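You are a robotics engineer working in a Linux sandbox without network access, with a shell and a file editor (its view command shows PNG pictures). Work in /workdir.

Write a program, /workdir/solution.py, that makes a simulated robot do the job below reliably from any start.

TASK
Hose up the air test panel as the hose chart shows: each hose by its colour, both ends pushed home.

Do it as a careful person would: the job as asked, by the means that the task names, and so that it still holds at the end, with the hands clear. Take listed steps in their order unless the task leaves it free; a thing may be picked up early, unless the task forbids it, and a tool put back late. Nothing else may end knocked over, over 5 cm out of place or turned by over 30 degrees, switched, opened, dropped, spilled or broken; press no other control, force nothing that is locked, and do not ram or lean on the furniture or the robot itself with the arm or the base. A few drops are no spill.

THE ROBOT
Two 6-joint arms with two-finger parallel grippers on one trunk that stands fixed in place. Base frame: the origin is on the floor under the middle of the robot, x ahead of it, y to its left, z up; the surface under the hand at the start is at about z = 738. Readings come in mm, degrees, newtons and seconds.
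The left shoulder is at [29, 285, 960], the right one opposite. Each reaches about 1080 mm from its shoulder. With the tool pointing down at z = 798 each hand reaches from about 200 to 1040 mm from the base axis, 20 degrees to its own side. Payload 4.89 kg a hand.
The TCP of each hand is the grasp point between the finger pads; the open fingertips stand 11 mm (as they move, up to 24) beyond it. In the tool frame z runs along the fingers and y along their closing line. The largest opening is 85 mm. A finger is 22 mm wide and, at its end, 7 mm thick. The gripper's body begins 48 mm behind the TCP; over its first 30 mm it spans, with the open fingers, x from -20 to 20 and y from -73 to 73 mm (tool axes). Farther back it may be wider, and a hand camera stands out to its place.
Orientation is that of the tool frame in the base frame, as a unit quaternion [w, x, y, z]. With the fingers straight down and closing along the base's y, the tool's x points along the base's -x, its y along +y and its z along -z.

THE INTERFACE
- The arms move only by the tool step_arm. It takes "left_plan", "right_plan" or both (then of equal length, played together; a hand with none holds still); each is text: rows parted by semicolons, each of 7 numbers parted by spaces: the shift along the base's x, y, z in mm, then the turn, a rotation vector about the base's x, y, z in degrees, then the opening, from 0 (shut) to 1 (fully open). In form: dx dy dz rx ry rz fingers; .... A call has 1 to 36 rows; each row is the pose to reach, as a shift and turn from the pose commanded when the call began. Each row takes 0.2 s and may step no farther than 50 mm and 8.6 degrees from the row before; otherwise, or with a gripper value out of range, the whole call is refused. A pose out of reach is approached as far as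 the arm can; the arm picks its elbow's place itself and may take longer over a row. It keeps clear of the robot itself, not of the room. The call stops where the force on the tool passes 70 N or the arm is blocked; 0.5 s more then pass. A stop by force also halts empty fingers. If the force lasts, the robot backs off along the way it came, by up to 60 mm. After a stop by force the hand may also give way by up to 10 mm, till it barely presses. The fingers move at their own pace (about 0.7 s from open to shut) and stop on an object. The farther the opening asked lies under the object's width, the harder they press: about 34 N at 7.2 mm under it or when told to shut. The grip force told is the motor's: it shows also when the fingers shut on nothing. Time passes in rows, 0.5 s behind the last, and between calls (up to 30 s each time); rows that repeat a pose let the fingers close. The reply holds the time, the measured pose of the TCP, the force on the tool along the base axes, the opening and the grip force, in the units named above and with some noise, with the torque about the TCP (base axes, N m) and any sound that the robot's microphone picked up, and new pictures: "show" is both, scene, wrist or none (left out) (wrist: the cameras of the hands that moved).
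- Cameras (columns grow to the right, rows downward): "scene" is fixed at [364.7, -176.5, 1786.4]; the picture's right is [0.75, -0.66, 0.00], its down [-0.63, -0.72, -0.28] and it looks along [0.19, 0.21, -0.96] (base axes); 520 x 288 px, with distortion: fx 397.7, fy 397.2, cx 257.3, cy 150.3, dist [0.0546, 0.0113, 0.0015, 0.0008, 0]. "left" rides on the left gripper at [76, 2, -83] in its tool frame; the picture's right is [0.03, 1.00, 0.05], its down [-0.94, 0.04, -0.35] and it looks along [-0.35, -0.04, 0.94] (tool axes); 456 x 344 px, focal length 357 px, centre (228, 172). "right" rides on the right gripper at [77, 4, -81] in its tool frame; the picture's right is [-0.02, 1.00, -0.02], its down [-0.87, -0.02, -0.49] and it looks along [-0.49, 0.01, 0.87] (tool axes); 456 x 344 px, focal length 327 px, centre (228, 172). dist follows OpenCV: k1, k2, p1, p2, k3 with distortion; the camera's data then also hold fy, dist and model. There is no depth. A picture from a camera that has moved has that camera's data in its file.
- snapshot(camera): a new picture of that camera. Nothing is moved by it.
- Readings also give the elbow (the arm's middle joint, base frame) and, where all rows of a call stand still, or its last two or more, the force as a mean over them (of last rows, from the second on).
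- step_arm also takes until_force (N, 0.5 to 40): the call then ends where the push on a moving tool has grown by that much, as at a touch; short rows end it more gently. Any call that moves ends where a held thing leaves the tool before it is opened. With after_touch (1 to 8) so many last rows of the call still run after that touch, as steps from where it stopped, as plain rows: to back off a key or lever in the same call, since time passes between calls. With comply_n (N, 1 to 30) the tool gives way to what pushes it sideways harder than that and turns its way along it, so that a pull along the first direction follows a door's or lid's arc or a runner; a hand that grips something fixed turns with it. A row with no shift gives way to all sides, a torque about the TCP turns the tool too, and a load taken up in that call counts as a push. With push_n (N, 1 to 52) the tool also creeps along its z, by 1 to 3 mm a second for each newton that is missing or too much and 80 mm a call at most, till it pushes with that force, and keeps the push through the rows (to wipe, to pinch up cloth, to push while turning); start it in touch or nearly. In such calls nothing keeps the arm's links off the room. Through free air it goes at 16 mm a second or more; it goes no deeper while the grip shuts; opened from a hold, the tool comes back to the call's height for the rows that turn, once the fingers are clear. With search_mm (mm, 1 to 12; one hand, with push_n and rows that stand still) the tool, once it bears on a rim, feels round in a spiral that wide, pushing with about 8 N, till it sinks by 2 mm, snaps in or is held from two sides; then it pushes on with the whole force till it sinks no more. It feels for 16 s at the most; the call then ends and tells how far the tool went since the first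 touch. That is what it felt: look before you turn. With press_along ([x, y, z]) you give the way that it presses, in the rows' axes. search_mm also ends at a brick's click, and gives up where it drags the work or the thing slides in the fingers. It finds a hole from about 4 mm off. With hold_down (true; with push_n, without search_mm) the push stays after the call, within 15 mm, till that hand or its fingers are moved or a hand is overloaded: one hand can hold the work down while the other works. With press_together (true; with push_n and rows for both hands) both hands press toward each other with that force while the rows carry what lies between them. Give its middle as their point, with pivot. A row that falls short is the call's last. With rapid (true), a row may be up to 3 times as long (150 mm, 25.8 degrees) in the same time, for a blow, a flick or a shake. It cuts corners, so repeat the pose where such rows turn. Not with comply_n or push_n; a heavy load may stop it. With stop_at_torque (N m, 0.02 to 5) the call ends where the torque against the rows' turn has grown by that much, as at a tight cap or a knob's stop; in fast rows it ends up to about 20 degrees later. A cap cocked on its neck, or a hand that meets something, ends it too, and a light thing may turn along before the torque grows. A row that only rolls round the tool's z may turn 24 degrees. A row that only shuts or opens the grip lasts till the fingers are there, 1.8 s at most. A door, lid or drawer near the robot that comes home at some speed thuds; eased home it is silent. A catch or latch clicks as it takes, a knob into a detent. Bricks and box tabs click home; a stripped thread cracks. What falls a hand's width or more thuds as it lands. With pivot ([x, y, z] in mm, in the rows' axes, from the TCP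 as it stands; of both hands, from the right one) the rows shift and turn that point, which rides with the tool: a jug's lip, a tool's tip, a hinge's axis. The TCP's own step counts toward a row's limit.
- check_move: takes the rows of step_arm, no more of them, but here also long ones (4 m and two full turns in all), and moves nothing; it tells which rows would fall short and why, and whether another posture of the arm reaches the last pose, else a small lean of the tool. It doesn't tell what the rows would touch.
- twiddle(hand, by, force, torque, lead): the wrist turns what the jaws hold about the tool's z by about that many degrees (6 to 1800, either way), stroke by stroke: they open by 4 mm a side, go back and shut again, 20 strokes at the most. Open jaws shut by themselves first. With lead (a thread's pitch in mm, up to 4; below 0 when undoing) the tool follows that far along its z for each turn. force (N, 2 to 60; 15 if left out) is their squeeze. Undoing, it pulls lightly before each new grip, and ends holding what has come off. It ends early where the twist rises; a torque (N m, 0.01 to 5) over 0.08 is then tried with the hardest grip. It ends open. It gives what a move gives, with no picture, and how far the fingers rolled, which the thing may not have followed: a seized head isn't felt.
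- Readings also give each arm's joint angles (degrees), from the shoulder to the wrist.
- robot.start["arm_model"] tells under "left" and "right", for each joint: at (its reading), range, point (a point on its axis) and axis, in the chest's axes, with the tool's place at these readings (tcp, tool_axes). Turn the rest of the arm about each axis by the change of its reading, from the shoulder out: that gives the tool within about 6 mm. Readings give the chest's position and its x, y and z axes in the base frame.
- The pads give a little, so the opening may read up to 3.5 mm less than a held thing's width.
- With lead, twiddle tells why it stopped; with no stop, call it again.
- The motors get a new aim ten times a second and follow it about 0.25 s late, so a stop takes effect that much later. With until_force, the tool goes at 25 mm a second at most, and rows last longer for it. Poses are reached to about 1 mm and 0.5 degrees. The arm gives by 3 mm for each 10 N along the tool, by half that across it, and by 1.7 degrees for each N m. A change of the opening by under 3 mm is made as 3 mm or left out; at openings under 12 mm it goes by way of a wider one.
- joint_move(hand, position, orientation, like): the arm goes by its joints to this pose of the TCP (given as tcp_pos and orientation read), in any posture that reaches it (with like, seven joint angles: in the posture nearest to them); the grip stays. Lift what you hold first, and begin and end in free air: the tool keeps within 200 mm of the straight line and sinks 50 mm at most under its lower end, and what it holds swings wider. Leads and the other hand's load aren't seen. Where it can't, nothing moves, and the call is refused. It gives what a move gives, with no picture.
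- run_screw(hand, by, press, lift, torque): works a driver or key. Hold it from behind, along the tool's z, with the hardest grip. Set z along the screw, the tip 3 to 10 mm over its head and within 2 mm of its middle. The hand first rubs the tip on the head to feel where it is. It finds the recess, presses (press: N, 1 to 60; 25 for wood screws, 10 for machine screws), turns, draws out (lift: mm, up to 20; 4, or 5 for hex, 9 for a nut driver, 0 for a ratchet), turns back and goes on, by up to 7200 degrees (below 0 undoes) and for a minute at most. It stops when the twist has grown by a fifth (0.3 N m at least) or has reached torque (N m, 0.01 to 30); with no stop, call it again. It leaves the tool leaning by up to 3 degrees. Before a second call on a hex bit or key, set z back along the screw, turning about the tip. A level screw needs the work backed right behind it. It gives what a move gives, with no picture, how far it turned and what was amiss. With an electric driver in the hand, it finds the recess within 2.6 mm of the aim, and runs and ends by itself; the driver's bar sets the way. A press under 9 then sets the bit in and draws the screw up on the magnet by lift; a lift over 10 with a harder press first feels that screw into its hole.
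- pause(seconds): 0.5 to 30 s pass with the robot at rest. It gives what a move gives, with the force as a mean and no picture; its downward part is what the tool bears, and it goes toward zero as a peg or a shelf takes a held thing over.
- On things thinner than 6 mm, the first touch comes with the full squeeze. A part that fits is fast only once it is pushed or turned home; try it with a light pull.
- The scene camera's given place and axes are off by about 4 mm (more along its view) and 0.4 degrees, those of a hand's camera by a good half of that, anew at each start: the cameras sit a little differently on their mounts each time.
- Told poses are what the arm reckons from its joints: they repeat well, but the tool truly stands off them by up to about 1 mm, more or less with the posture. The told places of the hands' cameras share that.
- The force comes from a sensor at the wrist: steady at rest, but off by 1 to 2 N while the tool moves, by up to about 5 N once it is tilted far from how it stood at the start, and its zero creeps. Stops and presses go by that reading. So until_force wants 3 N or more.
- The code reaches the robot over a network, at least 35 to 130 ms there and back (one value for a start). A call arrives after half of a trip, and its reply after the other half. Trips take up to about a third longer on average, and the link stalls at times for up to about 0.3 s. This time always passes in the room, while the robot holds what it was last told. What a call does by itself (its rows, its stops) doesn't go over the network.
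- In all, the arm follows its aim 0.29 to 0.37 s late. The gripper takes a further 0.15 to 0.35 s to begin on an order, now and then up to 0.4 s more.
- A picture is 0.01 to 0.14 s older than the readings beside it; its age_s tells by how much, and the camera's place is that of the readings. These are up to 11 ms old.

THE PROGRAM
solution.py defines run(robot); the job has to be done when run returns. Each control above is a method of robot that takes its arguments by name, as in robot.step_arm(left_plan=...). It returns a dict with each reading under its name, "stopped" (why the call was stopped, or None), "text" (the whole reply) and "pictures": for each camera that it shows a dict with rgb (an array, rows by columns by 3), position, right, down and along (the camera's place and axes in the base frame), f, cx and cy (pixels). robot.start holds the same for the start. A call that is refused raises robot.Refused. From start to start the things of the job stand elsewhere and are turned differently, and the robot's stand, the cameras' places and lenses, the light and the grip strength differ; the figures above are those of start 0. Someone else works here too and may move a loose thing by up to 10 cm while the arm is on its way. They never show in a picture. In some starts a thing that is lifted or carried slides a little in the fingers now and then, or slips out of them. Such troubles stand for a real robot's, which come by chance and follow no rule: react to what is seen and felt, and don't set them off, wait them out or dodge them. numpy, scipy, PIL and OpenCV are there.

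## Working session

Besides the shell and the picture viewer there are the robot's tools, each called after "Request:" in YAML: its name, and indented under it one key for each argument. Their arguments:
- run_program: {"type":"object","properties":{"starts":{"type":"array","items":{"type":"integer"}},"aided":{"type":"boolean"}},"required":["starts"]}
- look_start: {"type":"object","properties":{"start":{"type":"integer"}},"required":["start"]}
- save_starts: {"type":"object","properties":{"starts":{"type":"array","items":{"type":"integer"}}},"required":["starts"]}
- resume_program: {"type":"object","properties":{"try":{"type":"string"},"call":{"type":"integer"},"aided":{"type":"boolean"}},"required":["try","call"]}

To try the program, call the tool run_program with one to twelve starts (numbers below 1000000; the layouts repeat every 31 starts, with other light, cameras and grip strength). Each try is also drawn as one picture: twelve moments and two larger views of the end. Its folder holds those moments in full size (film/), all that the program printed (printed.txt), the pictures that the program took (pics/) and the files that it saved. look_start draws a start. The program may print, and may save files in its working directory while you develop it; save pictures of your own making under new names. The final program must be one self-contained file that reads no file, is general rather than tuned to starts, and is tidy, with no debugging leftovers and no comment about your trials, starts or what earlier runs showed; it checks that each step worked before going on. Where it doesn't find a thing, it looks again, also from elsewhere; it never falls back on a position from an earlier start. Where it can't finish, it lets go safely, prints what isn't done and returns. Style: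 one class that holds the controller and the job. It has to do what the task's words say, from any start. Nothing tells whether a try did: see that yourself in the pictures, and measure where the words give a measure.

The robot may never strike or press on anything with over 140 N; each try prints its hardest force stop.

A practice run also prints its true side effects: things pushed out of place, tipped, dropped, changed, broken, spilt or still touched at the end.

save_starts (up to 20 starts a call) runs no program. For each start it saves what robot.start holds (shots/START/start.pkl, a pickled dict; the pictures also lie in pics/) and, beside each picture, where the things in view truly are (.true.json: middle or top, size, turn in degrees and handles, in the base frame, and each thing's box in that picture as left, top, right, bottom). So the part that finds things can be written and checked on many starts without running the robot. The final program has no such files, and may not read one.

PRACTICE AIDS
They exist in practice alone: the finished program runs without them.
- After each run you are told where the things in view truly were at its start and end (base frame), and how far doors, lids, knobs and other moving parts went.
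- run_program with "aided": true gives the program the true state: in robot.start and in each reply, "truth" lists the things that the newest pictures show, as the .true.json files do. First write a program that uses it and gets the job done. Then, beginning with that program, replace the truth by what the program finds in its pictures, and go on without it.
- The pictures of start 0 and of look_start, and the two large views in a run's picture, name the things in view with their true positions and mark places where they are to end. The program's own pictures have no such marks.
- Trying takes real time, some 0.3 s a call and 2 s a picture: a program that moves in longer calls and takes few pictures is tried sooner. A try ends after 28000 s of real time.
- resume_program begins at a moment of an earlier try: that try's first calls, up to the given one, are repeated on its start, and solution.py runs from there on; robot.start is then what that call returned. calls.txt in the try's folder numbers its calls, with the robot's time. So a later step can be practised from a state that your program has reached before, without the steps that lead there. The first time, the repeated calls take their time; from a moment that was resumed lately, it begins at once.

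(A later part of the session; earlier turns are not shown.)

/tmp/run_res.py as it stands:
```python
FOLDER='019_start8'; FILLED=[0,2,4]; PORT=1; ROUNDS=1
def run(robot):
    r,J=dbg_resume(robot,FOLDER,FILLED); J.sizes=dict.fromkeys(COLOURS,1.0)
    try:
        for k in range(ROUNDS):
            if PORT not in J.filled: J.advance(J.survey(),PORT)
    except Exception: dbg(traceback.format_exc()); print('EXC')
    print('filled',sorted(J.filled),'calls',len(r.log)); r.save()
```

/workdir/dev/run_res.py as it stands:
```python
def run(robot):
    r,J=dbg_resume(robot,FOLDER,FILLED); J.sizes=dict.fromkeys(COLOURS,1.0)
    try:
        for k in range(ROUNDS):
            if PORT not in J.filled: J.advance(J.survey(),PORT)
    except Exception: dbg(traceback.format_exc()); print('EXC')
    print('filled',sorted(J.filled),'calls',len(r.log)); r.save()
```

View /workdir/dev/a.png

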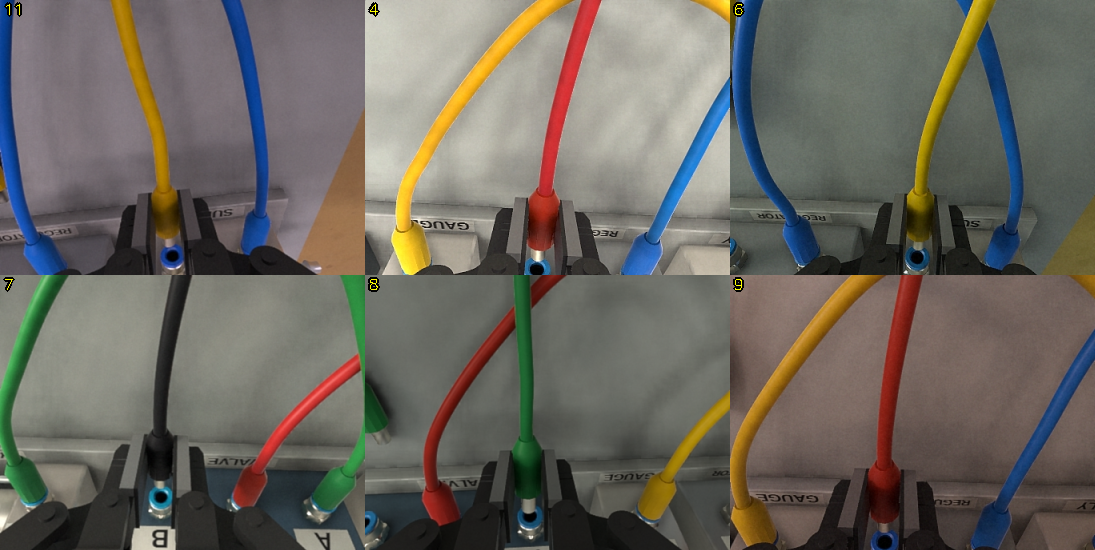

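```bash
cd /workdir; wc -l src/*; cat src/a_head* src/b_geom* src/m_motion* src/n_look*
```

```text
   58 src/a_head.py
  100 src/b_geom.py
   79 src/c_panel.py
   30 src/d_colour.py
   24 src/e_chart.py
  124 src/f_bench.py
   67 src/g_plug.py
  191 src/m_motion.py
   59 src/n_look.py
  219 src/o_plug.py
   72 src/p_hose.py
   94 src/q_push.py
   44 src/r_job.py
 1161 total
"""Hose up the air test panel as its chart shows.

Lengths are in mm, angles in degrees, forces in N. Places on the bench are given in the panel's
frame: s runs along the row of ports from the left one, d from the ports toward the robot, and
h up from the bench.
"""
from collections import Counter, namedtuple
from types import SimpleNamespace

import cv2
import numpy as np
from scipy import ndimage
from scipy.optimize import least_squares
from scipy.spatial import cKDTree
from scipy.spatial.transform import Rotation

HANDS = ("left", "right")
SIDE = {"left": 1, "right": -1}
OTHER = {"left": "right", "right": "left"}
UP = np.array([0.0, 0.0, 1.0])
FULL_OPENING = 85.0
FINGER_WIDTH = 22.0

# The panel's design; its place and its exact measures are taken from the pictures.
PORT_PATTERN = np.array([0, 50, 120, 175, 240, 315, 365, 415, 490, 595], float)
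PORT_HEIGHT = 45.0
COLLAR_DEPTH = 1.2          # from a collar's face to its middle
PANEL_PROFILE = ((-3, 12), (1, 52), (-18, 78), (-33, 125))      # (d, h) of its outer edges
PARTS_PROFILE = ((664, 10), (666, 40), (676, 80))               # (s, h) of the room that other parts take beside it
NOMINAL_BENCH = 738.0

# A plug's design, measured from the front of its sleeve; its size is taken from the pictures.
STEM = 14.0
SLEEVE_RADIUS, NECK_RADIUS, HOSE_RADIUS = 7.3, 4.1, 2.75
BARREL, SLEEVE = 24.5, 33.0

MAP_CORNER = np.array([-70, 0])     # the bench is mapped at 1 mm a pixel, from this (s, d) on
MAP_SIZE = np.array([720, 480])

PLUG_OPENING, HOSE_OPENING, WIDE_OPENING = 22.0, 17.0, 60.0
PITCHES = (15, 20, 25, 30, 35)      # how far a hand may lean as it holds a plug
GRIP_SETBACK = 14.0         # from a sleeve's front to the middle of the fingers
CARRY_HEIGHT = 235.0        # of a held plug whose hose hangs clear of the bench
LANDING_HEIGHT = 150.0      # of a held plug whose mate has come down on the bench
FITTED_DEPTH = 205.0        # how far a hose reaches out from the panel while it is fitted
SLIDING_PITCH = 33          # of a hand that slides along a tube, in between plugged ports
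DROOP = -4.0                # rise of a plug on the bench whose mate is in a port
PARKING_ROW = 275.0         # d of the plugs of a hose that waits its turn
CATCH = 5.0                 # how far short of its seat a plug meets the port's catch
HARDEST_PUSH = 58.0
NOSE_UP = 1.5               # of a plug that is pushed: the arm gives by about as much
GIVE = np.array([0, 0.25, 0.35, 0, 5, 3])           # mm per N and degrees per N m that a pushed plug yields
UNSURE = np.array([0, 0, 0, 0.15, 0.15, 0.15])      # loads that may be mere noise

# How a hose sits in a hand. front is the held point in the tool frame: a sleeve's front, or a spot on the tube that
# is lead behind the plug. side is 1 at the hose's left end; pitch and yaw point the held end at the panel.
Grip = namedtuple("Grip", "hand colour width front side pitch size yaw lead", defaults=(0, 1.0, 0, 0))


# ---------------------------------------------------------------------------- geometry

def unit(vector):
    return vector / np.linalg.norm(vector, axis=-1, keepdims=True)


def direction(yaw, rise=0.0):
    yaw, rise = np.radians([yaw, rise])
    return np.array([np.cos(yaw) * np.cos(rise), np.sin(yaw) * np.cos(rise), np.sin(rise)])


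def attitude(yaw, pitch, roll=0.0):
    """Tool axes with the fingers down, leaning ahead by pitch and sideways by roll."""
    return Rotation.from_euler("ZXY", [yaw, roll, 180 - pitch], degrees=True)


def held_axis(pitch):
    """In the frame of a tool that leans by pitch, the level line ahead."""
    return attitude(0, pitch).inv().apply([1.0, 0, 0])


def project(view, points):
    local = (np.asarray(points) - view.origin) @ view.axes
    return view.f * local[..., :2] / np.maximum(local[..., 2:], 1.0) + view.centre


def cast(view, pixels, z):
    """Where the rays through these pixels meet the level plane at height z."""
    flat = (np.asarray(pixels, float) - view.centre) / view.f
    rays = np.concatenate([flat, np.ones_like(flat[..., :1])], -1) @ view.axes.T
    return view.origin + rays * (z - view.origin[2]) / np.minimum(rays[..., 2:], -1e-3)


def sample(image, pixels):
    """Bilinear values of an image at a two-dimensional array of pixels; zero outside it."""
    return cv2.remap(image.astype(np.float32), pixels.astype(np.float32), None, cv2.INTER_LINEAR)


def box_corners(xs, ys, zs):
    return np.array(np.meshgrid(xs, ys, zs), float).reshape(3, -1).T


def finger_length(opening):
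    """How far the fingertips stand beyond the TCP."""
    return 24.8 - 13.8 * (max(opening, 0) / FULL_OPENING) ** 2.6


def finger_drop(turn, opening):
    """How far the fingers' lowest corner lies under the TCP."""
    half = opening / 2 + 7
    return -turn.apply(box_corners([-FINGER_WIDTH / 2, FINGER_WIDTH / 2], [-half, half], [finger_length(opening)]))[:, 2].min()


def within_hand(points, opening, margin=2.0):
    """Which points, given in the tool frame, the fingers, the knuckles, the gripper's body or the camera would touch."""
    x, y, up = points[:, 0], abs(points[:, 1]), finger_length(opening) - points[:, 2]
    breadth = np.interp(up, [18, 22, 100, 105], [FINGER_WIDTH / 2, 14, 14, 45])
    span = opening / 2 + np.interp(up, [0, 20, 45, 100], [8, 14, 32, 36])
    links = (up > 38 - margin) & (abs(x) < 20 + margin) & (y < opening / 2 + 15 + margin)
    camera = (up > 96 - margin) & (0 < x) & (x < 97 + margin) & (y < 25 + margin)
    return links | camera | (up > -margin) & (abs(x) < breadth + margin) & (y < span + margin)


def make_view(reply, hand):
    """A hand camera's picture as a pinhole view, with a mask of what the fingers leave free."""
    picture = reply["pictures"][hand]
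    rgb, f = np.asarray(picture["rgb"]), picture["f"]
    cx, cy = picture["cx"], picture["cy"]
    if picture.get("dist") is not None:
        lens = np.array([[f, 0, cx], [0, picture.get("fy", f), cy], [0, 0, 1]])
        pinhole = np.array([[f, 0, cx], [0, f, cy], [0, 0, 1]])
        rgb = cv2.undistort(rgb, lens, np.asarray(picture["dist"], float), None, pinhole)
    view = SimpleNamespace(
        hand=hand, rgb=rgb.astype(np.float32), f=f, centre=np.array([cx, cy]) - 0.5,
        origin=np.array(picture["position"], float),
        axes=np.array([picture["right"], picture["down"], picture["along"]], float).T)
    tcp, turn = pose_of(reply, hand)
    half = reply[hand + "_gripper_width"] / 2
    tip = finger_length(2 * half) + 5
    finger = np.vstack([box_corners([-14, 14], [half - 4, half + 12], [-15, tip]),
                        box_corners([-22, 22], [half - 10, half + 42], [-60, tip - 42])])
    view.free = np.ones(rgb.shape[:2], np.uint8)
    for side in (1, -1):
        outline = project(view, tcp + turn.apply(finger * [1, side, 1]))
        cv2.fillConvexPoly(view.free, cv2.convexHull(outline.astype(np.int32)), 0)
    return view


def remounted(view, correction):
    """The view with its camera shifted and turned in its own axes."""
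    turn = Rotation.from_rotvec(correction[3:], degrees=True).as_matrix()
    return SimpleNamespace(**{**vars(view), "origin": view.origin + view.axes @ correction[:3],
                              "axes": view.axes @ turn})


def pose_of(reply, hand):
    return (np.array(reply[hand + "_tcp_pos"], float),
            Rotation.from_quat(np.roll(reply[hand + "_orientation"], -1)))


# ---------------------------------------------------------------------------- the job

class HoseFitter:
    """Moves the two arms, and with them hoses up the panel."""

    def __init__(self, robot):
        self.robot = robot
        self.reply = robot.start
        self.aim = {hand: pose_of(robot.start, hand) for hand in HANDS}
        self.opening = dict.fromkeys(HANDS, FULL_OPENING)
        self.mount = {hand: np.zeros(6) for hand in HANDS}
        self.eye = {}
        for hand in HANDS:
            view, (tcp, turn) = make_view(robot.start, hand), self.aim[hand]
            ahead = turn.inv().apply(view.axes[:, 2])
            self.eye[hand] = (turn.inv().apply(view.origin - tcp), np.degrees(np.arctan2(-ahead[0], ahead[2])))
        self.panel = None
        self.chart = None           # the colour that belongs in each port
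        self.filled = set()         # the ports that hold their plug
        self.sizes = {}             # of each hose's plugs, against their design
        self.surveys = self.snaps = 0
        self.moves = Counter()      # how often each hose was to be laid out
        self.tries = Counter()      # how often each port was to get its plug

    # ------------------------------------------------------------------------ moving

    def play(self, targets, step=40.0, settle=1, show="none", **options):
        """Move each hand of targets in a straight line to its (place, turn)."""
        ways = {hand: np.r_[place - self.aim[hand][0], (turn * self.aim[hand][1].inv()).as_rotvec(degrees=True)]
                for hand, (place, turn) in targets.items()}
        count = max(int(max(np.linalg.norm(way[:3]) / step, np.linalg.norm(way[3:]) / 8.0)) + 1
                    for way in ways.values())
        count = min(count, 36 - settle)
        shares = np.minimum(np.arange(1, count + settle + 1) / count, 1)
        plans = {hand + "_plan": ";".join(
            " ".join(f"{value:.3f}" for value in (*share * way, self.opening[hand] / FULL_OPENING))
            for share in shares) for hand, way in ways.items()}
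        self.reply = self.robot.step_arm(show=show, **plans, **options)
        self.snaps += "snap" in self.reply["text"].partition("heard:")[2]
        reached = not self.reply["stopped"]
        for hand, target in targets.items():
            place, turn = pose_of(self.reply, hand)
            slack = 2.5 + 0.5 * np.linalg.norm(self.reply[hand + "_force"])
            if np.linalg.norm(place - target[0]) > slack or (turn * target[1].inv()).magnitude() > 0.1:
                reached = False
        for hand, target in targets.items():
            self.aim[hand] = target if reached else pose_of(self.reply, hand)
        return reached

    def move(self, hand, place=None, turn=None, **options):
        place = self.aim[hand][0] if place is None else np.asarray(place, float)
        return self.play({hand: (place, self.aim[hand][1] if turn is None else turn)}, **options)

    def spare_reach(self, hand, place, turn):
        """How much farther the arm could stretch with its tool at this pose."""
        model = self.robot.start["arm_model"][hand]
        base, shoulder, _, elbow, wrist, knuckle, flange = np.array(model["point"])
        hinge, spindle = np.array(model["axis"])[[1, 5]]
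        flange = knuckle + spindle * ((flange - knuckle) @ spindle)
        links = [np.linalg.norm(np.cross(b - a, hinge)) for a, b in ((shoulder, elbow), (elbow, wrist))]
        fingers = turn.apply(UP)
        point = (place - np.array(self.robot.start["chest position"]) - base
                 - np.linalg.norm(model["tcp"] - flange) * fingers)
        sideways = np.clip((flange - base) @ hinge / np.hypot(*point[:2]), -1, 1)
        hinge = direction(np.degrees(np.arctan2(point[1], point[0]) - np.arcsin(sideways)) + 90)
        point = point - np.linalg.norm(flange - knuckle) * unit(np.cross(fingers, hinge))
        return sum(links) - np.linalg.norm(np.cross(point, hinge))

    def rest_pose(self, hand):
        return np.array([430.0, SIDE[hand] * 520.0, 1080.0]), attitude(0, 0)

    def best_hand(self, poses):
        """The hand that reaches all these poses most easily, or None."""
        spare = {hand: min(self.spare_reach(hand, *pose) for pose in poses) for hand in HANDS}
        hand = max(HANDS, key=spare.get)
        return hand if spare[hand] > 15 else None

    def make_room(self, hand):
        self.move(OTHER[hand], *self.rest_pose(OTHER[hand]))

    def set_fingers(self, hand, opening):
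        """Open or shut the fingers; gives their width afterwards."""
        self.opening[hand] = opening
        self.move(hand, settle=4)
        return self.width(hand)

    def width(self, hand):
        return self.reply[hand + "_gripper_width"]

    def force(self, hand):
        return np.array(self.reply.get(hand + "_mean force", self.reply[hand + "_force"]), float)

    def rise(self, hand, by, **options):
        return self.move(hand, self.aim[hand][0] + by * UP, step=20, **options)

    def withdraw(self, hand):
        """Lift the open hand clear of the hoses; where one has caught on it, sink, step aside and try again."""
        for aside in (30, -60, 80, -100, 50):
            self.rise(hand, max(5, self.at(0, 0, 200)[2] - self.aim[hand][0][2]), until_force=7)
            if not self.reply["stopped"]:
                return
            dbg('  BLOCKED', self.reply[hand + '_force'])
            place, turn = self.aim[hand]
            self.opening[hand] = WIDE_OPENING
            sunk = place - np.clip(place[2] - self.at(0, 0, 85)[2], 0, 70) * UP
            self.move(hand, sunk + turn.apply([0, aside, 0]), step=10, until_force=10)

    def touch_down(self, hand, place, turn):
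        """Lower the fingers until they touch the bench about there; gives its height, or None."""
        self.move(hand, place + 80 * UP, turn)
        self.move(hand, place + 58 * UP, step=15, settle=2)
        if self.move(hand, place + 14 * UP, step=4.5, settle=2, until_force=8):
            self.move(hand, place - 7 * UP, step=1.7, until_force=5)
        touch = pose_of(self.reply, hand)[0][2]
        dbg('  touch', hand, round(touch - place[2], 1), bool(self.reply["stopped"]))
        if not self.reply["stopped"] or touch > place[2] + 4:
            self.rise(hand, 10)
            self.withdraw(hand)
            return None
        self.move(hand, np.r_[place[:2], touch + 0.8], turn)
        return touch - finger_drop(turn, self.opening[hand])

    def at(self, s, d, h):
        """The place in the base frame of a place in the panel's frame."""
        s, d, h = (np.asarray(value, float)[..., None] for value in (s, d, h))
        return (self.panel.ports[0] + s * direction(self.panel.yaw - 90) - d * direction(self.panel.yaw)
                + (h - PORT_HEIGHT) * UP)

    # ------------------------------------------------------------------------ looking

    def viewpoint(self, hand, target, distance, slant, yaw):
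        """The pose whose camera looks at target from that distance, slanted from straight down."""
        offset, lean = self.eye[hand]
        turn = attitude(yaw, slant - lean)
        return target - distance * direction(yaw, slant - 90) - turn.apply(offset), turn

    def look(self, targets):
        self.play(targets, settle=2, show="wrist")
        views = []
        for hand in targets:
            reply = self.reply
            if hand not in reply["pictures"]:
                reply = {**reply, "pictures": self.robot.snapshot(camera=hand)["pictures"]}
            views.append(remounted(make_view(reply, hand), self.mount[hand]))
        return views

    def find_panel(self):
        """Find the row of blue collars roughly, from high up."""
        z = NOMINAL_BENCH + PORT_HEIGHT
        for x, y, slant in ((850, 170, 47), (930, 210, 52), (760, 200, 42), (900, 150, 45)):
            views = self.look({hand: self.viewpoint(hand, np.array([x, SIDE[hand] * y, z]), 500, slant, 0)
                               for hand in HANDS})
            row = match_port_row(np.vstack([blue_dots(view, z) for view in views]))
            if row is not None:
                origin, step = row
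                self.panel = SimpleNamespace(
                    ports=np.r_[origin, z] + np.outer(PORT_PATTERN, np.r_[step, 0]),
                    yaw=np.degrees(np.arctan2(step[1], step[0])) + 90, spacing=PORT_PATTERN * np.linalg.norm(step))
                if self.measure_panel():
                    return True
        return False

    def measure_panel(self):
        """Look at the collars closely from many sides; fix the ports and the cameras' mounts by them."""
        views = []
        middle = self.panel.spacing[-1] / 2
        for hand in HANDS:
            self.make_room(hand)
            for out, distance, slant, swing in ((230, 210, 42, 25), (230, 210, 66, -25), (130, 200, 50, -40),
                                                (90, 210, 66, 25), (30, 220, 42, 0), (-50, 230, 66, -20),
                                                (-150, 240, 58, -25)):
                target = self.at(middle - SIDE[hand] * out, 0, PORT_HEIGHT + 20)
                pose = self.viewpoint(hand, target, distance, slant, self.panel.yaw + SIDE[hand] * swing)
                if self.spare_reach(hand, *pose) > 15:
                    views += self.look({hand: pose})
        fit = self.panel
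        for reach in (20, 8):
            sightings = []
            for view in views:
                found = {k: find_collar(view, port, direction(fit.yaw - 90), reach) for k, port in enumerate(fit.ports)}
                ports = [k for k in found if found[k] is not None]
                if ports:
                    sightings.append((view, ports, np.array([found[k] for k in ports])))
            if len({k for _, ports, _ in sightings for k in ports}) < (len(PORT_PATTERN) if reach < 10 else 5):
                return False
            fit = adjust_panel(sightings, fit.ports[0], fit.yaw, fit.spacing)
        if fit.error > 1.5:
            return False
        self.panel, self.mount = fit, fit.mount
        return True

    def read_chart(self):
        """Read the chart behind the panel until two looks agree."""
        readings = []
        for hand, shift, distance, slant in (("right", 30, 470, 68), ("left", -30, 470, 68), ("left", -110, 470, 62),
                                             ("right", 110, 470, 62), ("right", 0, 560, 66), ("left", 0, 560, 66),
                                             ("left", 60, 400, 66), ("right", -60, 400, 66)):
            middle = self.at(self.panel.spacing[-1] / 2 + shift, -220, 210)
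            self.make_room(hand)
            view, = self.look({hand: self.viewpoint(hand, middle, distance, slant, self.panel.yaw)})
            colours = chart_colours(view, middle, direction(self.panel.yaw - 90))
            if colours and colours in readings:
                self.chart = colours
                return True
            readings.append(colours)
        return False

    def map_bench(self, views):
        """Where each hose lies according to these views; plugs that sit in their ports are left out."""
        for view in views:
            for s in self.panel.spacing[list(self.filled)]:
                corners = box_corners([s - 9, s + 9], [-5, SLEEVE + 5], [PORT_HEIGHT - 8, PORT_HEIGHT + 8])
                cv2.fillConvexPoly(view.free, cv2.convexHull(project(view, self.at(*corners.T)).astype(np.int32)), 0)
        d, s = np.indices(MAP_SIZE[::-1]) + MAP_CORNER[::-1, None, None]
        picture, seen = stitch(views, self.at(s, d, 6))
        masks = hose_masks(picture, seen)
        dbg_map(picture, seen, masks)
        return SimpleNamespace(masks=masks, clutter=np.any(list(masks.values()), axis=0))

    def survey(self):
        """Map the whole bench with both cameras, each time from slightly different places."""
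        self.surveys += 1
        middle = self.panel.spacing[-1] / 2 + 30 * (self.surveys % 3 - 1)
        self.opening = dict.fromkeys(HANDS, FULL_OPENING)
        views = []
        for d, slant in ((320, 8), (150, 12), (-20, 24)):
            views += self.look({hand: self.viewpoint(hand, self.at(middle - SIDE[hand] * 195, d, 0), 430, slant,
                                                     self.panel.yaw) for hand in HANDS})
        self.filled -= {port for port in self.filled if self.seen_empty(views[-2:], port)}
        return self.map_bench(views)

    def seen_empty(self, views, port):
        """Whether the views show that a port lacks a sleeve of its colour."""
        d, s = np.mgrid[6:22, -3:4]
        shares = []
        for view in views:
            pixels = project(view, self.at(self.panel.spacing[port] + s, d, PORT_HEIGHT))
            if sample(view.free, pixels).min() > 0.99:
                rgb = balanced(view.rgb, view.free > 0)
                shares.append(colour_masks(sample(rgb, pixels), np.median(rgb[view.free > 0]))[self.chart[port]].mean())
        if max(shares, default=1) < 0.9: dbg('  EMPTY?', port, shares)
        return max(shares, default=1) < 0.3

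    def view_plug(self, hand, front, yaw):
        """Two close views of a plug, from behind its left and its right."""
        views = []
        for swing in (-32, 32):
            views += self.look({hand: self.viewpoint(hand, front + 25 * direction(yaw + swing), 225, 32, yaw + swing)})
        return views
```

```bash
cd /workdir; cat src/o_plug* src/p_hose*
```

```text
    # ------------------------------------------------------------------------ taking hold

    def hand_fits(self, place, turn, opening):
        """Whether the hand, coming down to this pose, clears the panel, the plugs in it and the parts beside it."""
        along, out = np.arange(-45, self.panel.spacing[-1] + 45, 4), np.arange(0, MAP_SIZE[1], 4)
        edges = [box_corners(along, [d], np.arange(h, 0, -8)) for d, h in PANEL_PROFILE]
        edges += [box_corners([s], out, [h]) for s, h in PARTS_PROFILE]
        for s in self.panel.spacing[list(self.filled)]:
            for radius, length in ((SLEEVE_RADIUS, BARREL), (NECK_RADIUS, SLEEVE - 2)):
                edges.append(box_corners([s - radius, s + radius], np.arange(COLLAR_DEPTH + length, 0, -4),
                                         np.arange(PORT_HEIGHT + radius, 0, -8)))
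        return not within_hand(turn.inv().apply(self.at(*np.vstack(edges).T) - place), opening).any()

    def has_room(self, bench, colour, plug):
        """Whether the fingers find bare bench on both sides of a plug."""
        for other, mask in bench.masks.items():
            inner, outer = (12.5, 19) if other == colour else (0, 20 if other in self.loose_hoses() else 14)
            ahead, aside = turned(*(spots(mask) - plug.spot).T, plug.angle)
            if ((-28 < ahead) & (ahead < -1) & (inner <= abs(aside)) & (abs(aside) < outer)).sum() > 12:
                return False
        return True

    def grasp_pose(self, front, yaw, rise, pitch):
        """The pose with the fingertips on the bench on both sides of a sleeve, leaning against it by pitch."""
        turn = attitude(yaw, pitch + rise)
        middle = front - (BARREL + 1 - FINGER_WIDTH / 2 / np.cos(np.radians(pitch))) * direction(yaw, rise)
        fingers, z = turn.apply(UP), self.at(0, 0, finger_drop(turn, PLUG_OPENING))[2]
        return middle + fingers * (z - middle[2]) / fingers[2], turn

    def plan_grasp(self, bench, colour, plug, goals):
        """The hand, and its least lean, to take a plug to these places; None where that cannot be done."""
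        anchor = self.anchor_of(colour)
        if anchor and not anchor.gap[0] + 30 < plug.spot[0] < anchor.gap[1] - 30:
            return None
        if abs(plug.angle) > 120 or not self.has_room(bench, colour, plug):
            return None
        for pitch in PITCHES:
            place, turn = self.grasp_pose(self.at(*plug.spot, SLEEVE_RADIUS), self.panel.yaw + plug.angle, 0, pitch)
            poses = [(place, turn), (place + max(h for _, _, h in goals) * UP, turn)]
            hand = self.best_hand(poses + [self.holding_pose(*goal, pitch) for goal in goals])
            if hand and self.hand_fits(place, turn, PLUG_OPENING):
                return hand, pitch
        return None

    def holding_pose(self, s, d, h, pitch):
        """About the pose of a hand that holds a plug there, pointing at the panel."""
        return self.at(s, d + 20, h + 20), attitude(self.panel.yaw, pitch)

    def pick_plug(self, colour, seen, hand, pitch):
        """Take hold of a plug that the survey showed; gives how it sits in the hand, or None."""
        front, yaw = self.at(*seen.spot, SLEEVE_RADIUS), self.panel.yaw + seen.angle
        self.make_room(hand)
        self.opening[hand] = PLUG_OPENING
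        plug = fit_plug(self.view_plug(hand, front, yaw), colour, front, yaw)
        dbg('  plug', colour, hand, pitch, seen.spot, seen.angle, seen.side, plug and np.r_[plug.front - front, plug.yaw - self.panel.yaw, plug.rise, plug.size])
        dbg_truth(self, hand, colour, False)
        if plug is None:
            return None
        self.sizes[colour] = plug.size
        floor = self.touch_down(hand, *self.grasp_pose(plug.front, plug.yaw, plug.rise, pitch))
        return floor and self.close_on(colour, plug.front, plug.rise, seen.side, hand, pitch, floor)

    def close_on(self, colour, front, rise, side, hand, pitch, floor):
        """Shut the fingers on the sleeve between them and draw it clear of the panel; gives the grip, or None."""
        width, size = self.set_fingers(hand, 0), self.sizes[colour]
        if abs(width - 2 * SLEEVE_RADIUS * size) > 2.5:
            dbg('  bad width', width)
            return self.let_go(hand)
        resting = floor + width / 2 + BARREL * max(direction(0, rise)[2], 0)
        dbg('  width', width, 'z vision-rest', round(front[2] - resting, 1), self.reply[hand + '_grasp_force'])
        if front[2] < resting + 2.5:
            front = np.r_[front[:2], resting]
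        place, turn = pose_of(self.reply, hand)
        grip = Grip(hand, colour, width, turn.inv().apply(front - place) * [1, 0, 1], side, pitch, size)
        dbg_hand(self, grip)
        overhung = (front - self.at(0, 35, 0)) @ direction(self.panel.yaw)
        if overhung > 0:
            self.move(hand, place + 8 * UP - overhung * direction(self.panel.yaw), step=8)
        return grip

    def choose_hold(self, bench, colour, lead):
        """A free stretch of a hose's tube about lead behind a plug, and the place of that plug; or None."""
        mask, anchor = bench.masks[colour], self.anchor_of(colour)
        holds, heads = find_holds(mask, bench.clutter), [plug.spot for plug in self.free_plugs(bench, colour)]
        if anchor:
            holds, tail = (rows[(abs(rows[:, 0] - anchor.s) > 25) | (rows[:, 1] > 130)] for rows in (holds, spots(mask)))
            heads = heads or sorted(tail, key=lambda spot: spot[1] - abs(spot[0] - anchor.s))[:1]
        if not len(holds):
            return None
        options = []
        for head in heads or [spots(mask)[distance_to(~mask)[mask].argmax()]]:
            for hold in holds:
                ahead, aside = turned(*(head - hold[:2]), hold[2])
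                options.append((abs(abs(ahead) - lead) + 2 * abs(aside), hold, head))
        for _, (s, d, angle), head in sorted(options, key=lambda option: option[0]):
            if self.hand_fits(*self.tube_pose(s, d, angle), HOSE_OPENING):
                return np.array([s, d]), head
        return None

    def check_hold(self, hand, colour, spot):
        """Look down on that stretch of tube from close by; gives its (s, d) and heading, or None."""
        self.make_room(hand)
        seen = self.map_bench(self.look({hand: self.viewpoint(hand, self.at(*spot, 0), 250, 0, self.panel.yaw)}))
        holds = find_holds(seen.masks[colour], seen.clutter)
        gaps = np.linalg.norm(holds[:, :2] - spot, axis=1)
        if not len(gaps) or gaps.min() > 30:
            dbg('  hose not there')
            return None
        return holds[gaps.argmin(), :2], holds[gaps.argmin(), 2]

    def tube_pose(self, s, d, angle):
        return self.at(s, d, finger_length(HOSE_OPENING)), attitude(self.panel.yaw + angle, 0)

    def pick_tube(self, bench, colour):
        """Take hold of a hose by its tube, where its plugs cannot be taken; gives the grip, or None."""
        choice = self.choose_hold(bench, colour, 65 + 25 * (self.moves[colour] // 2 % 3))
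        dbg('  tube', colour, choice)
        hand = choice and self.best_hand([(self.at(*choice[0], h), attitude(0, 0)) for h in (20, CARRY_HEIGHT)])
        hold = hand and self.check_hold(hand, colour, choice[0])
        if not hold:
            return None
        (spot, angle), head = hold, choice[1]
        self.opening[hand] = HOSE_OPENING
        if not self.touch_down(hand, *self.tube_pose(*spot, angle)):
            return None
        width = self.set_fingers(hand, 0)
        dbg('  held', hand, spot, angle, width)
        if not 2 < width < 8:
            dbg('  bad tube', width)
            return self.let_go(hand)
        forward = (head - spot) @ heading(angle) > 0
        body_left = turned(*(spots(bench.masks[colour]).mean(axis=0) - spot), angle)[1] > 0
        return Grip(hand, colour, width, (finger_length(width) - SLEEVE_RADIUS) * UP, -1 if body_left == forward else 1,
                    yaw=0 if forward else np.copysign(180, angle), lead=min(np.linalg.norm(head - spot), 130))

    def draw_out(self, bench, colour, goals):
        """Take the free plug of a half-fitted hose where it lies too near plugged ports; gives the grip, or None.

        The hose would spring back if it were let go. So the open fingers straddle its tube, draw it
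        into the gap between the ports and slide along it up to the sleeve.
        """
        lane, choice = self.anchor_of(colour).lane, self.choose_hold(bench, colour, 58)
        dbg('  draw', colour, choice, lane)
        hand = self.best_hand([self.holding_pose(*goal, SLIDING_PITCH) for goal in (*goals, (lane, 0, SLEEVE_RADIUS))])
        hold = choice and hand and self.check_hold(hand, colour, choice[0])
        if not hold:
            return None

        def pose():
            return self.grasp_pose(self.at(*spot, SLEEVE_RADIUS), self.panel.yaw + angle, DROOP, SLIDING_PITCH)

        head, angle = choice[1], hold[1]
        spot = hold[0] + FINGER_WIDTH / 2 * heading(angle)
        self.opening[hand] = PLUG_OPENING
        floor = self.touch_down(hand, *pose())
        if not floor:
            return None
        z, lead = self.aim[hand][0][2], np.linalg.norm(head - spot)
        # The plug swings round as the hose's U narrows.
        angle = np.clip(1.4 * np.degrees(np.arctan2(*(spot - head))) - 0.6 * (lane - head[0]), -30, 55)
        spot = np.array([lane + 35 * heading(angle)[0], spot[1]])
        way = [spot, spot - [0, lead - 8]]
        for _ in range(7):
            for s, d in way:
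                spot = np.array([s, max(d, 8)])
                place, turn = pose()
                if not self.move(hand, np.r_[place[:2], z], turn, step=5, until_force=10):
                    dbg('  BLOCKED sliding', self.force(hand))
                    return self.let_go(hand)
            width = self.set_fingers(hand, 0)
            front, axes = np.r_[self.at(*spot, 0)[:2], floor + width / 2], sleeve_axes(self.panel.yaw + angle, DROOP)
            way, lead = [spot - [0, 20]], None
            if width > 2 * SLEEVE_RADIUS * self.sizes[colour] - 1.5:
                lead = sleeve_lead(*self.look({hand: self.aim[hand]}), colour, front, axes, width / 2)
                way = [spot + lead * heading(angle)]
            dbg('   slide', spot, round(angle), 'width', width, 'lead', lead, 'true', dbg_lead(self, hand, colour, spot, angle))
            if lead is not None and -3 < lead < 4:
                return self.close_on(colour, front + lead * axes[:, 0], DROOP, 1, hand, SLIDING_PITCH, floor)
            if width < HOSE_RADIUS:
                break
            self.set_fingers(hand, PLUG_OPENING)
        dbg('  bad slide')
        return self.let_go(hand)

    # ------------------------------------------------------------------------ carrying

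    def holds_on(self, grip):
        return self.width(grip.hand) > max(1.5, grip.width - 2.5)

    def carry(self, grip, way, **options):
        """Lift what is held and bring it through these places, pointing at the panel; False if that fails."""
        hand, turn = grip.hand, attitude(self.panel.yaw + np.clip(grip.yaw, -120, 120), grip.pitch)
        places = [self.at(*place) + self.panel.offset[hand] - turn.apply(grip.front) for place in way]
        if self.holds_on(grip):
            self.rise(hand, max(0, places[0][2] - self.aim[hand][0][2]), **options)
        for place, (_, _, h) in zip(places, way):
            if not self.reply["stopped"] and self.holds_on(grip):
                self.move(hand, place, turn, step=20, settle=3 if h == CARRY_HEIGHT else 0, **options)
        dbg_lost(self, grip)
        return not self.reply["stopped"] and self.holds_on(grip)

    def put_aside(self, bench, grip):
        """Lay the held hose out on clear bench, so that its plugs can be taken."""
        anchor = self.anchor_of(grip.colour)
        if anchor:
            there = self.carry(grip, [(anchor.lane, max(55, 25 + grip.lead), 13 if grip.lead else 75)], until_force=7)
        else:
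            s, d = self.parking_place(bench, grip)
            landing = (s + (25 + grip.lead / 2) * grip.side, d + grip.lead / 2)
            there = self.carry(grip, [(*landing, CARRY_HEIGHT), (*landing, LANDING_HEIGHT), (s, d + grip.lead, 40)])
        if there:
            place, turn = self.aim[grip.hand]
            self.move(grip.hand, np.r_[place[:2], self.at(0, 0, finger_drop(turn, 0) + 1.5)[2]], step=4, until_force=6)
        self.let_go(grip.hand, WIDE_OPENING if there else PLUG_OPENING + 3)

    def let_go(self, hand, opening=PLUG_OPENING + 3):
        self.set_fingers(hand, opening)
        self.withdraw(hand)

    # ------------------------------------------------------------------------ making way

    def ports_of(self, colour):
        return [port for port, wanted in enumerate(self.chart) if wanted == colour]

    def anchor_of(self, colour):
        """The s of a port that holds this hose, and the gap between plugged ports that its other end can lie in.

        The lane is the s along which a hand passes into that gap. None if the hose is loose.
        """
        for port, side in zip(self.ports_of(colour), (1, -1)):
            if port in self.filled:
                s = self.panel.spacing[port]
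                edges = sorted(x for x in side * (self.panel.spacing[list(self.filled)] - s) if 0 <= x < 150) + [300]
                near, far = next((a, b) for a, b in zip(edges, edges[1:]) if b - a > 90)
                return SimpleNamespace(s=s, gap=sorted([s + side * near, s + side * far]),
                                       lane=s + side * min((near + far) / 2, near + 65))
        return None

    def loose_hoses(self):
        return [colour for colour in COLOURS if not self.anchor_of(colour)]

    def free_plugs(self, bench, colour):
        return find_plugs(bench.masks[colour], len(set(self.ports_of(colour)) - self.filled))

    def lying_on(self, bench, colour):
        return [other for other in self.loose_hoses()
                if other != colour and lies_on(bench.masks[other], bench.masks[colour])]

    def in_the_way(self, bench, colour):
        """The loose hoses that lie on this one or in front of its ports."""
        left, right = self.panel.spacing[self.ports_of(colour)]
        found = self.lying_on(bench, colour)
        for other in self.loose_hoses():
            s, d = spots(bench.masks[other]).T
            if other != colour and ((left - 40 < s) & (s < right + 40) & (d < FITTED_DEPTH)).sum() > 60:
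                found.append(other)
        return [other for other in dict.fromkeys(found) if self.moves[other] < 6]

    def parking_place(self, bench, grip):
        """The clearest (s, d) in the hand's reach for the held end of a hose, near the hose's ports."""
        room = distance_to(bench.clutter & ~bench.masks[grip.colour])
        wanted = self.panel.spacing[self.ports_of(grip.colour)].mean()
        options = []
        for middle in range(10, int(self.panel.spacing[-1]) - 30, 10):
            for d in (PARKING_ROW - 20, PARKING_ROW, PARKING_ROW + 20):
                s, (column, row) = middle - 45 * grip.side, (np.array([middle, d]) - MAP_CORNER).astype(int)
                crowd = np.maximum(25 - room[row - 15:row + 170, column - 55:column + 55], 0).mean()
                spare = self.spare_reach(grip.hand, self.at(s, d, 30), attitude(self.panel.yaw, grip.pitch))
                options.append((600 * crowd + 1000 * max(0, 40 - spare) + abs(middle - wanted) + abs(d - PARKING_ROW), s, d))
        dbg('  place', np.array(min(options)))
        return min(options)[1:]

    def park(self, bench, wanted):
        """Lay out the uppermost of the wanted hoses, or one that lies on them."""
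        heap = list(wanted)
        for colour in heap:
            heap += [other for other in self.lying_on(bench, colour) if other not in heap]
        colour = min(heap, key=lambda colour: 2.5 * bool(self.lying_on(bench, colour)) + self.moves[colour])
        plugs = self.free_plugs(bench, colour) if colour in self.loose_hoses() and self.moves[colour] % 3 < 2 else []
        dbg(' park', wanted, heap, colour)
        for plug in sorted(plugs, key=lambda plug: abs(plug.angle))[::-1 if self.moves[colour] % 3 else 1]:
            plan = self.plan_grasp(bench, colour, plug, [(plug.spot[0], PARKING_ROW, CARRY_HEIGHT)])
            if plan:
                grip = self.pick_plug(colour, plug, *plan)
                break
        else:
            grip = self.pick_tube(bench, colour)
        self.moves[colour] += 1
        if grip:
            self.put_aside(bench, grip)
```

```bash
cd /workdir; cat src/q_push* src/r_job*; cat dev/hooks.py dev/run_dev.py dev/build.sh dev/res.sh
```

```text
    # ------------------------------------------------------------------------ plugging in

    def feed(self, grip, port, aim, **options):
        """Bring the held sleeve's front to aim, a shift and a turn from its seat in the port's axes.

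        Gives the shift that was reached, and the force and the torque on the sleeve's front.
        """
        hand, axes = grip.hand, sleeve_axes(self.panel.yaw, 0)
        seat = self.at(self.panel.spacing[port], COLLAR_DEPTH, PORT_HEIGHT) + self.panel.offset[hand]
        turn = Rotation.from_rotvec(axes @ aim[3:], degrees=True) * attitude(self.panel.yaw, grip.pitch + NOSE_UP)
        self.move(hand, seat + axes @ aim[:3] - turn.apply(grip.front), turn, **options)
        place, turn = pose_of(self.reply, hand)
        lever, force = turn.apply(grip.front), self.force(hand)
        torque = self.reply[hand + "_torque"] - np.cross(lever / 1000, force)
        return (place + lever - seat) @ axes, np.r_[force @ axes, torque @ axes]

    def press(self, grip, port, start):
        """Push the held plug on from start in small steps, giving way to side forces and torques.

        Tells whether it is "home", "stuck" on the way, or "outside" against the port's rim.
        """
        aim, snaps, push, result = np.r_[start, 0.0, 0.0, 0.0], self.snaps, 0, None
        shift, unloaded = self.feed(grip, port, aim, step=6, settle=3)
        while result is None:
            aim[0] += 2.5 if push < 45 else 1.5
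            before, (shift, load) = shift, self.feed(grip, port, aim, step=1.5, settle=2)
            load -= unloaded
            push, snapped = -load[0], self.snaps > snaps
            dbg('    ', aim[:3], shift, load[:3], load[3:], snapped, self.width(grip.hand), aim[4:])
            if snapped and push > 22 and shift[0] - before[0] < 0.6:
                result = "home"
            elif not snapped and push > 16 and shift[0] < 3 - STEM * grip.size:
                result = "outside"
            elif push > HARDEST_PUSH or shift[0] > 8 or aim[0] > 30 or self.reply["stopped"]:
                result = "home" if snapped else "stuck"
            elif shift[0] > 1 - STEM * grip.size:
                aim += np.clip(GIVE * (load - np.clip(load, -UNSURE, UNSURE)), -1, 1)
        self.feed(grip, port, np.r_[shift - [0.5, 0, 0], aim[3:] + [0, NOSE_UP, 0]], step=3)
        return result

    def regrip(self, grip, port, back):
        """Take a plug that is stuck in its port anew, with the fingers' edge that far behind the sleeve's front."""
        pitch = next((pitch for pitch in PITCHES if self.spare_reach(
            grip.hand, *self.holding_pose(self.panel.spacing[port], 0, PORT_HEIGHT, pitch)) > 15), grip.pitch)
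        edge = np.array([-FINGER_WIDTH / 2, 0, finger_length(0) - 7])
        grip = grip._replace(pitch=pitch, front=edge + back * held_axis(pitch + NOSE_UP))
        self.set_fingers(grip.hand, PLUG_OPENING - 2)
        self.feed(grip, port, np.r_[-CATCH, np.zeros(5)], step=6)
        return grip._replace(width=self.set_fingers(grip.hand, 0))

    def push_home(self, grip, port):
        """Push the held plug into the port; gives None once it is home, else the grip with the plug drawn out again.

        A plug that meets the rim may have tipped between the fingers, so it is offered again as if it had.
        """
        for tilt, aside in ((0, 0), (7, 0), (-7, 0), (14, 0), (0, 3), (0, -3), (-14, 0)):
            tipped = grip._replace(pitch=grip.pitch - tilt,
                                   front=grip.front + GRIP_SETBACK * (held_axis(grip.pitch - tilt) - held_axis(grip.pitch)))
            start = np.array([-STEM * grip.size - 5, aside, 0])
            result = self.press(tipped, port, start)
            dbg('  pressed', tilt, aside, result)
            if result == "stuck":
                # Fingers on the sleeve's taper do not slip, and leave the plug free to line itself up.
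                behind = self.regrip(grip, port, grip.size * (BARREL + SLEEVE) / 2)
                if behind.width > 2 * HOSE_RADIUS + 1:
                    result = self.press(behind, port, [-CATCH - 1, 0, 0])
                dbg('  again', behind.width, result)
                if result != "home":
                    grip = tipped = self.regrip(grip, port, 3)
            if result == "home":
                return None
            self.feed(tipped, port, np.r_[start, 0, 0, 0], step=3)
            if result == "stuck":
                break
        return grip

    def plug_in(self, bench, grip, port):
        """Bring the held plug to its port and push it home; a hanging mate is set down to the left of it."""
        s = self.panel.spacing[port]
        if self.anchor_of(grip.colour):
            way = ((s, 50, 75),)
        else:
            way = ((s - 20, 55, CARRY_HEIGHT), (s - 20, 55, LANDING_HEIGHT), (s, 45, 75))
        held = grip
        if self.carry(grip, [*way, (s, 30, PORT_HEIGHT)]):
            dbg_hand(self, grip)
            held = self.push_home(grip, port)
        dbg('  plugged', port, not held, self.force(grip.hand))
        if held:
            self.put_aside(bench, held)
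        else:
            self.filled.add(port)
            self.let_go(grip.hand)

    # ------------------------------------------------------------------------ the whole job

    def advance(self, bench, port):
        """Do the next thing toward getting this port its plug."""
        colour, s = self.chart[port], self.panel.spacing[port]
        dbg('round', colour, port, 'call', len(self.robot.log) - 1, 't', self.reply['clock'])
        dbg_limit(self)
        blocking, loose = self.in_the_way(bench, colour), colour in self.loose_hoses()
        if blocking:
            return self.park(bench, blocking)
        goals = [(s, -18, PORT_HEIGHT), (s, 55, CARRY_HEIGHT if loose else 75)]
        plans = [(plug, *plan) for plug in self.free_plugs(bench, colour) if plug.side == -1 or not loose
                 for plan in [self.plan_grasp(bench, colour, plug, goals)] if plan]
        self.tries[port] += bool(plans or not loose)
        if self.tries[port] % 3 == 0 or loose and not plans:
            return self.park(bench, [colour])
        if loose or plans and self.tries[port] % 3 == 1:
            grip = self.pick_plug(colour, *plans[0])
        else:
            grip = self.draw_out(bench, colour, goals)
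        return grip and self.plug_in(bench, grip, port)

    def hose_up(self):
        """Fit the hoses from left to right, each with its right end first, until a look shows each port with its plug."""
        order = [port for colour in dict.fromkeys(self.chart) for port in self.ports_of(colour)[::-1]]
        rounds = Counter()
        while True:
            bench = self.survey()
            port = next((port for port in order if port not in self.filled and rounds[port] < 16), None)
            if port is None:
                return
            rounds[port] += 1
            self.advance(bench, port)

    def work(self):
        if not self.find_panel():
            print("Not done: the panel's ports were not found.")
        elif not self.read_chart():
            print("Not done: the hose chart could not be read.")
        else:
            dbg_panel(self)
            self.hose_up()
        self.play({hand: self.rest_pose(hand) for hand in HANDS})


# ------------------------------------------------------------------ DEV HOOKS
import pickle, time as _time, traceback
np.set_printoptions(precision=2, suppress=True, linewidth=200)
_LOGF = []
def dbg(*a):
    if not _LOGF: _LOGF.append(open('dbg.txt', 'w'))
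    print(*a, file=_LOGF[0], flush=True)
class Rec:
    def __init__(s, r): s.r = r; s.start = r.start; s.Refused = r.Refused; s.log = [r.start]
    def __getattr__(s, n):
        def f(**k):
            o = getattr(s.r, n)(**k); o = dict(o); o['call'] = (n, k); s.log.append(o); return o
        return f
    def save(s):
        out = []
        for o in s.log:
            o = dict(o); o['pictures'] = {c: {**p, 'rgb': cv2.imencode('.png', p['rgb'])[1]} for c, p in o.get('pictures', {}).items()}; out.append(o)
        pickle.dump(out, open('log.pkl', 'wb'))
_N = [0]
def dbg_map(M, seen, ms):
    COL={'red':(0,0,255),'yellow':(0,255,255),'green':(0,200,0),'blue':(255,0,0),'black':(0,0,0)}
    a=M.clip(0,255)[:,:,::-1].astype('u1'); o=(a*0.3+150).astype('u1'); o[~seen]=(255,200,255)
    for c,m in ms.items(): o[m]=COL[c]
    cv2.imwrite('map%03d.jpg'%_N[0],np.hstack([a,o])); dbg(' map',_N[0]); _N[0]+=1
def dbg_panel(J):
    P=J.panel; dbg('panel',P.ports[0],round(P.yaw,2),P.offset['left'],round(P.error,2),J.chart); pickle.dump({**vars(P),'chart':J.chart},open('panel.pkl','wb'))
def to_panel(J,p):
    v=np.array(p)-J.panel.ports[0]; return np.array([v@direction(J.panel.yaw-90),-v@direction(J.panel.yaw),v[2]+45])
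def dbg_truth(J, hand, colour, snap=True):
    if 'truth' not in J.robot.start: return
    o = J.robot.snapshot(camera=hand) if snap else J.reply
    dbg('   truth', [(to_panel(J,t['centre']).round().astype(int).tolist(), round((t['yaw']+90-J.panel.yaw+180)%360-180), t['tilt']-90) for t in o.get('truth',[]) if t['name']==colour+' hose plug'], 'tcp', to_panel(J,J.aim[hand][0]).round())
def dbg_hand(J, g):
    if 'truth' not in J.robot.start: return True
    o = J.robot.snapshot(camera=g.hand); p, R = pose_of(J.reply, g.hand); o['grip'] = dict(g._asdict()); o['reply'] = {k: v for k, v in J.reply.items() if k not in ('pictures', 'truth')}
    ts = [t for t in o.get('truth', []) if t['name'] == g.colour + ' hose plug']
    if ts:
        t = min(ts, key=lambda t: np.linalg.norm(p - t['centre'])); fr = np.array(t['centre']) + 0.2 * t['size'][2] * direction(t['yaw'] + 90, t['tilt'] - 90)
        ax = R.apply(attitude(0, g.pitch).inv().apply([1, 0, 0]))
        dbg('   inhand err', R.inv().apply(fr - p) - g.front, 'tilt', round(t['tilt'] - 90 - np.degrees(np.arcsin(ax[2])), 1), 'front', g.front)
    return True
_R = Counter()
def dbg_limit(J):
    _R[len(J.filled)] += 1
    if 'truth' in J.robot.start and (J.reply['clock'] > LIMIT or _R[len(J.filled)] > 9): raise RuntimeError('limit')
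LIMIT = 1500
def dbg_resume(robot, folder, filled=(), opening={}):
    r=Rec(robot); P=pickle.load(open(f'/workdir/runs/{folder}/panel.pkl','rb')); L=pickle.load(open(f'/workdir/runs/{folder}/log.pkl','rb'))[0]
    for p in L['pictures'].values(): p['rgb']=cv2.imdecode(p['rgb'],1)
    r.start=L; J=HoseFitter(r); J.reply=robot.start; J.aim={h: pose_of(robot.start,h) for h in HANDS}
    J.chart=P.pop('chart'); J.panel=SimpleNamespace(**P); J.mount=J.panel.mount; J.filled=set(filled); J.opening.update(opening)
    return r,J
def dbg_lost(J, g):
    if J.reply["stopped"] or not J.holds_on(g): dbg('  LOST', J.width(g.hand), 'force' if 'force' in str(J.reply['stopped']) else '')
def dbg_lead(J, hand, colour, spot, angle):
    if 'truth' not in J.robot.start: return None
    ts = [t for t in J.robot.snapshot(camera=hand).get('truth', []) if t['name'] == colour + ' hose plug' and to_panel(J, t['centre'])[2] < 30]
    if not ts: return None
    t = ts[0]; a = (t['yaw'] + 90 - J.panel.yaw + 90) % 180 - 90
    fr = to_panel(J, t['centre'])[:2] + 0.2 * t['size'][2] * heading(a)
    return np.r_[turned(*(fr - spot), angle)[0], a - angle]
def run(robot):
    r=Rec(robot); J=HoseFitter(r)
    try: J.work()
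    except Exception: dbg(traceback.format_exc()); print('EXC')
    print('filled',sorted(J.filled),'calls',len(r.log)); r.save()
#!/bin/bash
cd /workdir; cat src/*.py dev/hooks.py $1 > solution.py; python3 -c "import ast;ast.parse(open('/workdir/solution.py').read())"
#!/bin/bash
# res.sh folder filled port rounds
cd /workdir; (echo "FOLDER='$1'; FILLED=[$2]; PORT=$3; ROUNDS=$4"; cat dev/run_res.py) > /tmp/run_res.py; dev/build.sh /tmp/run_res.py
```

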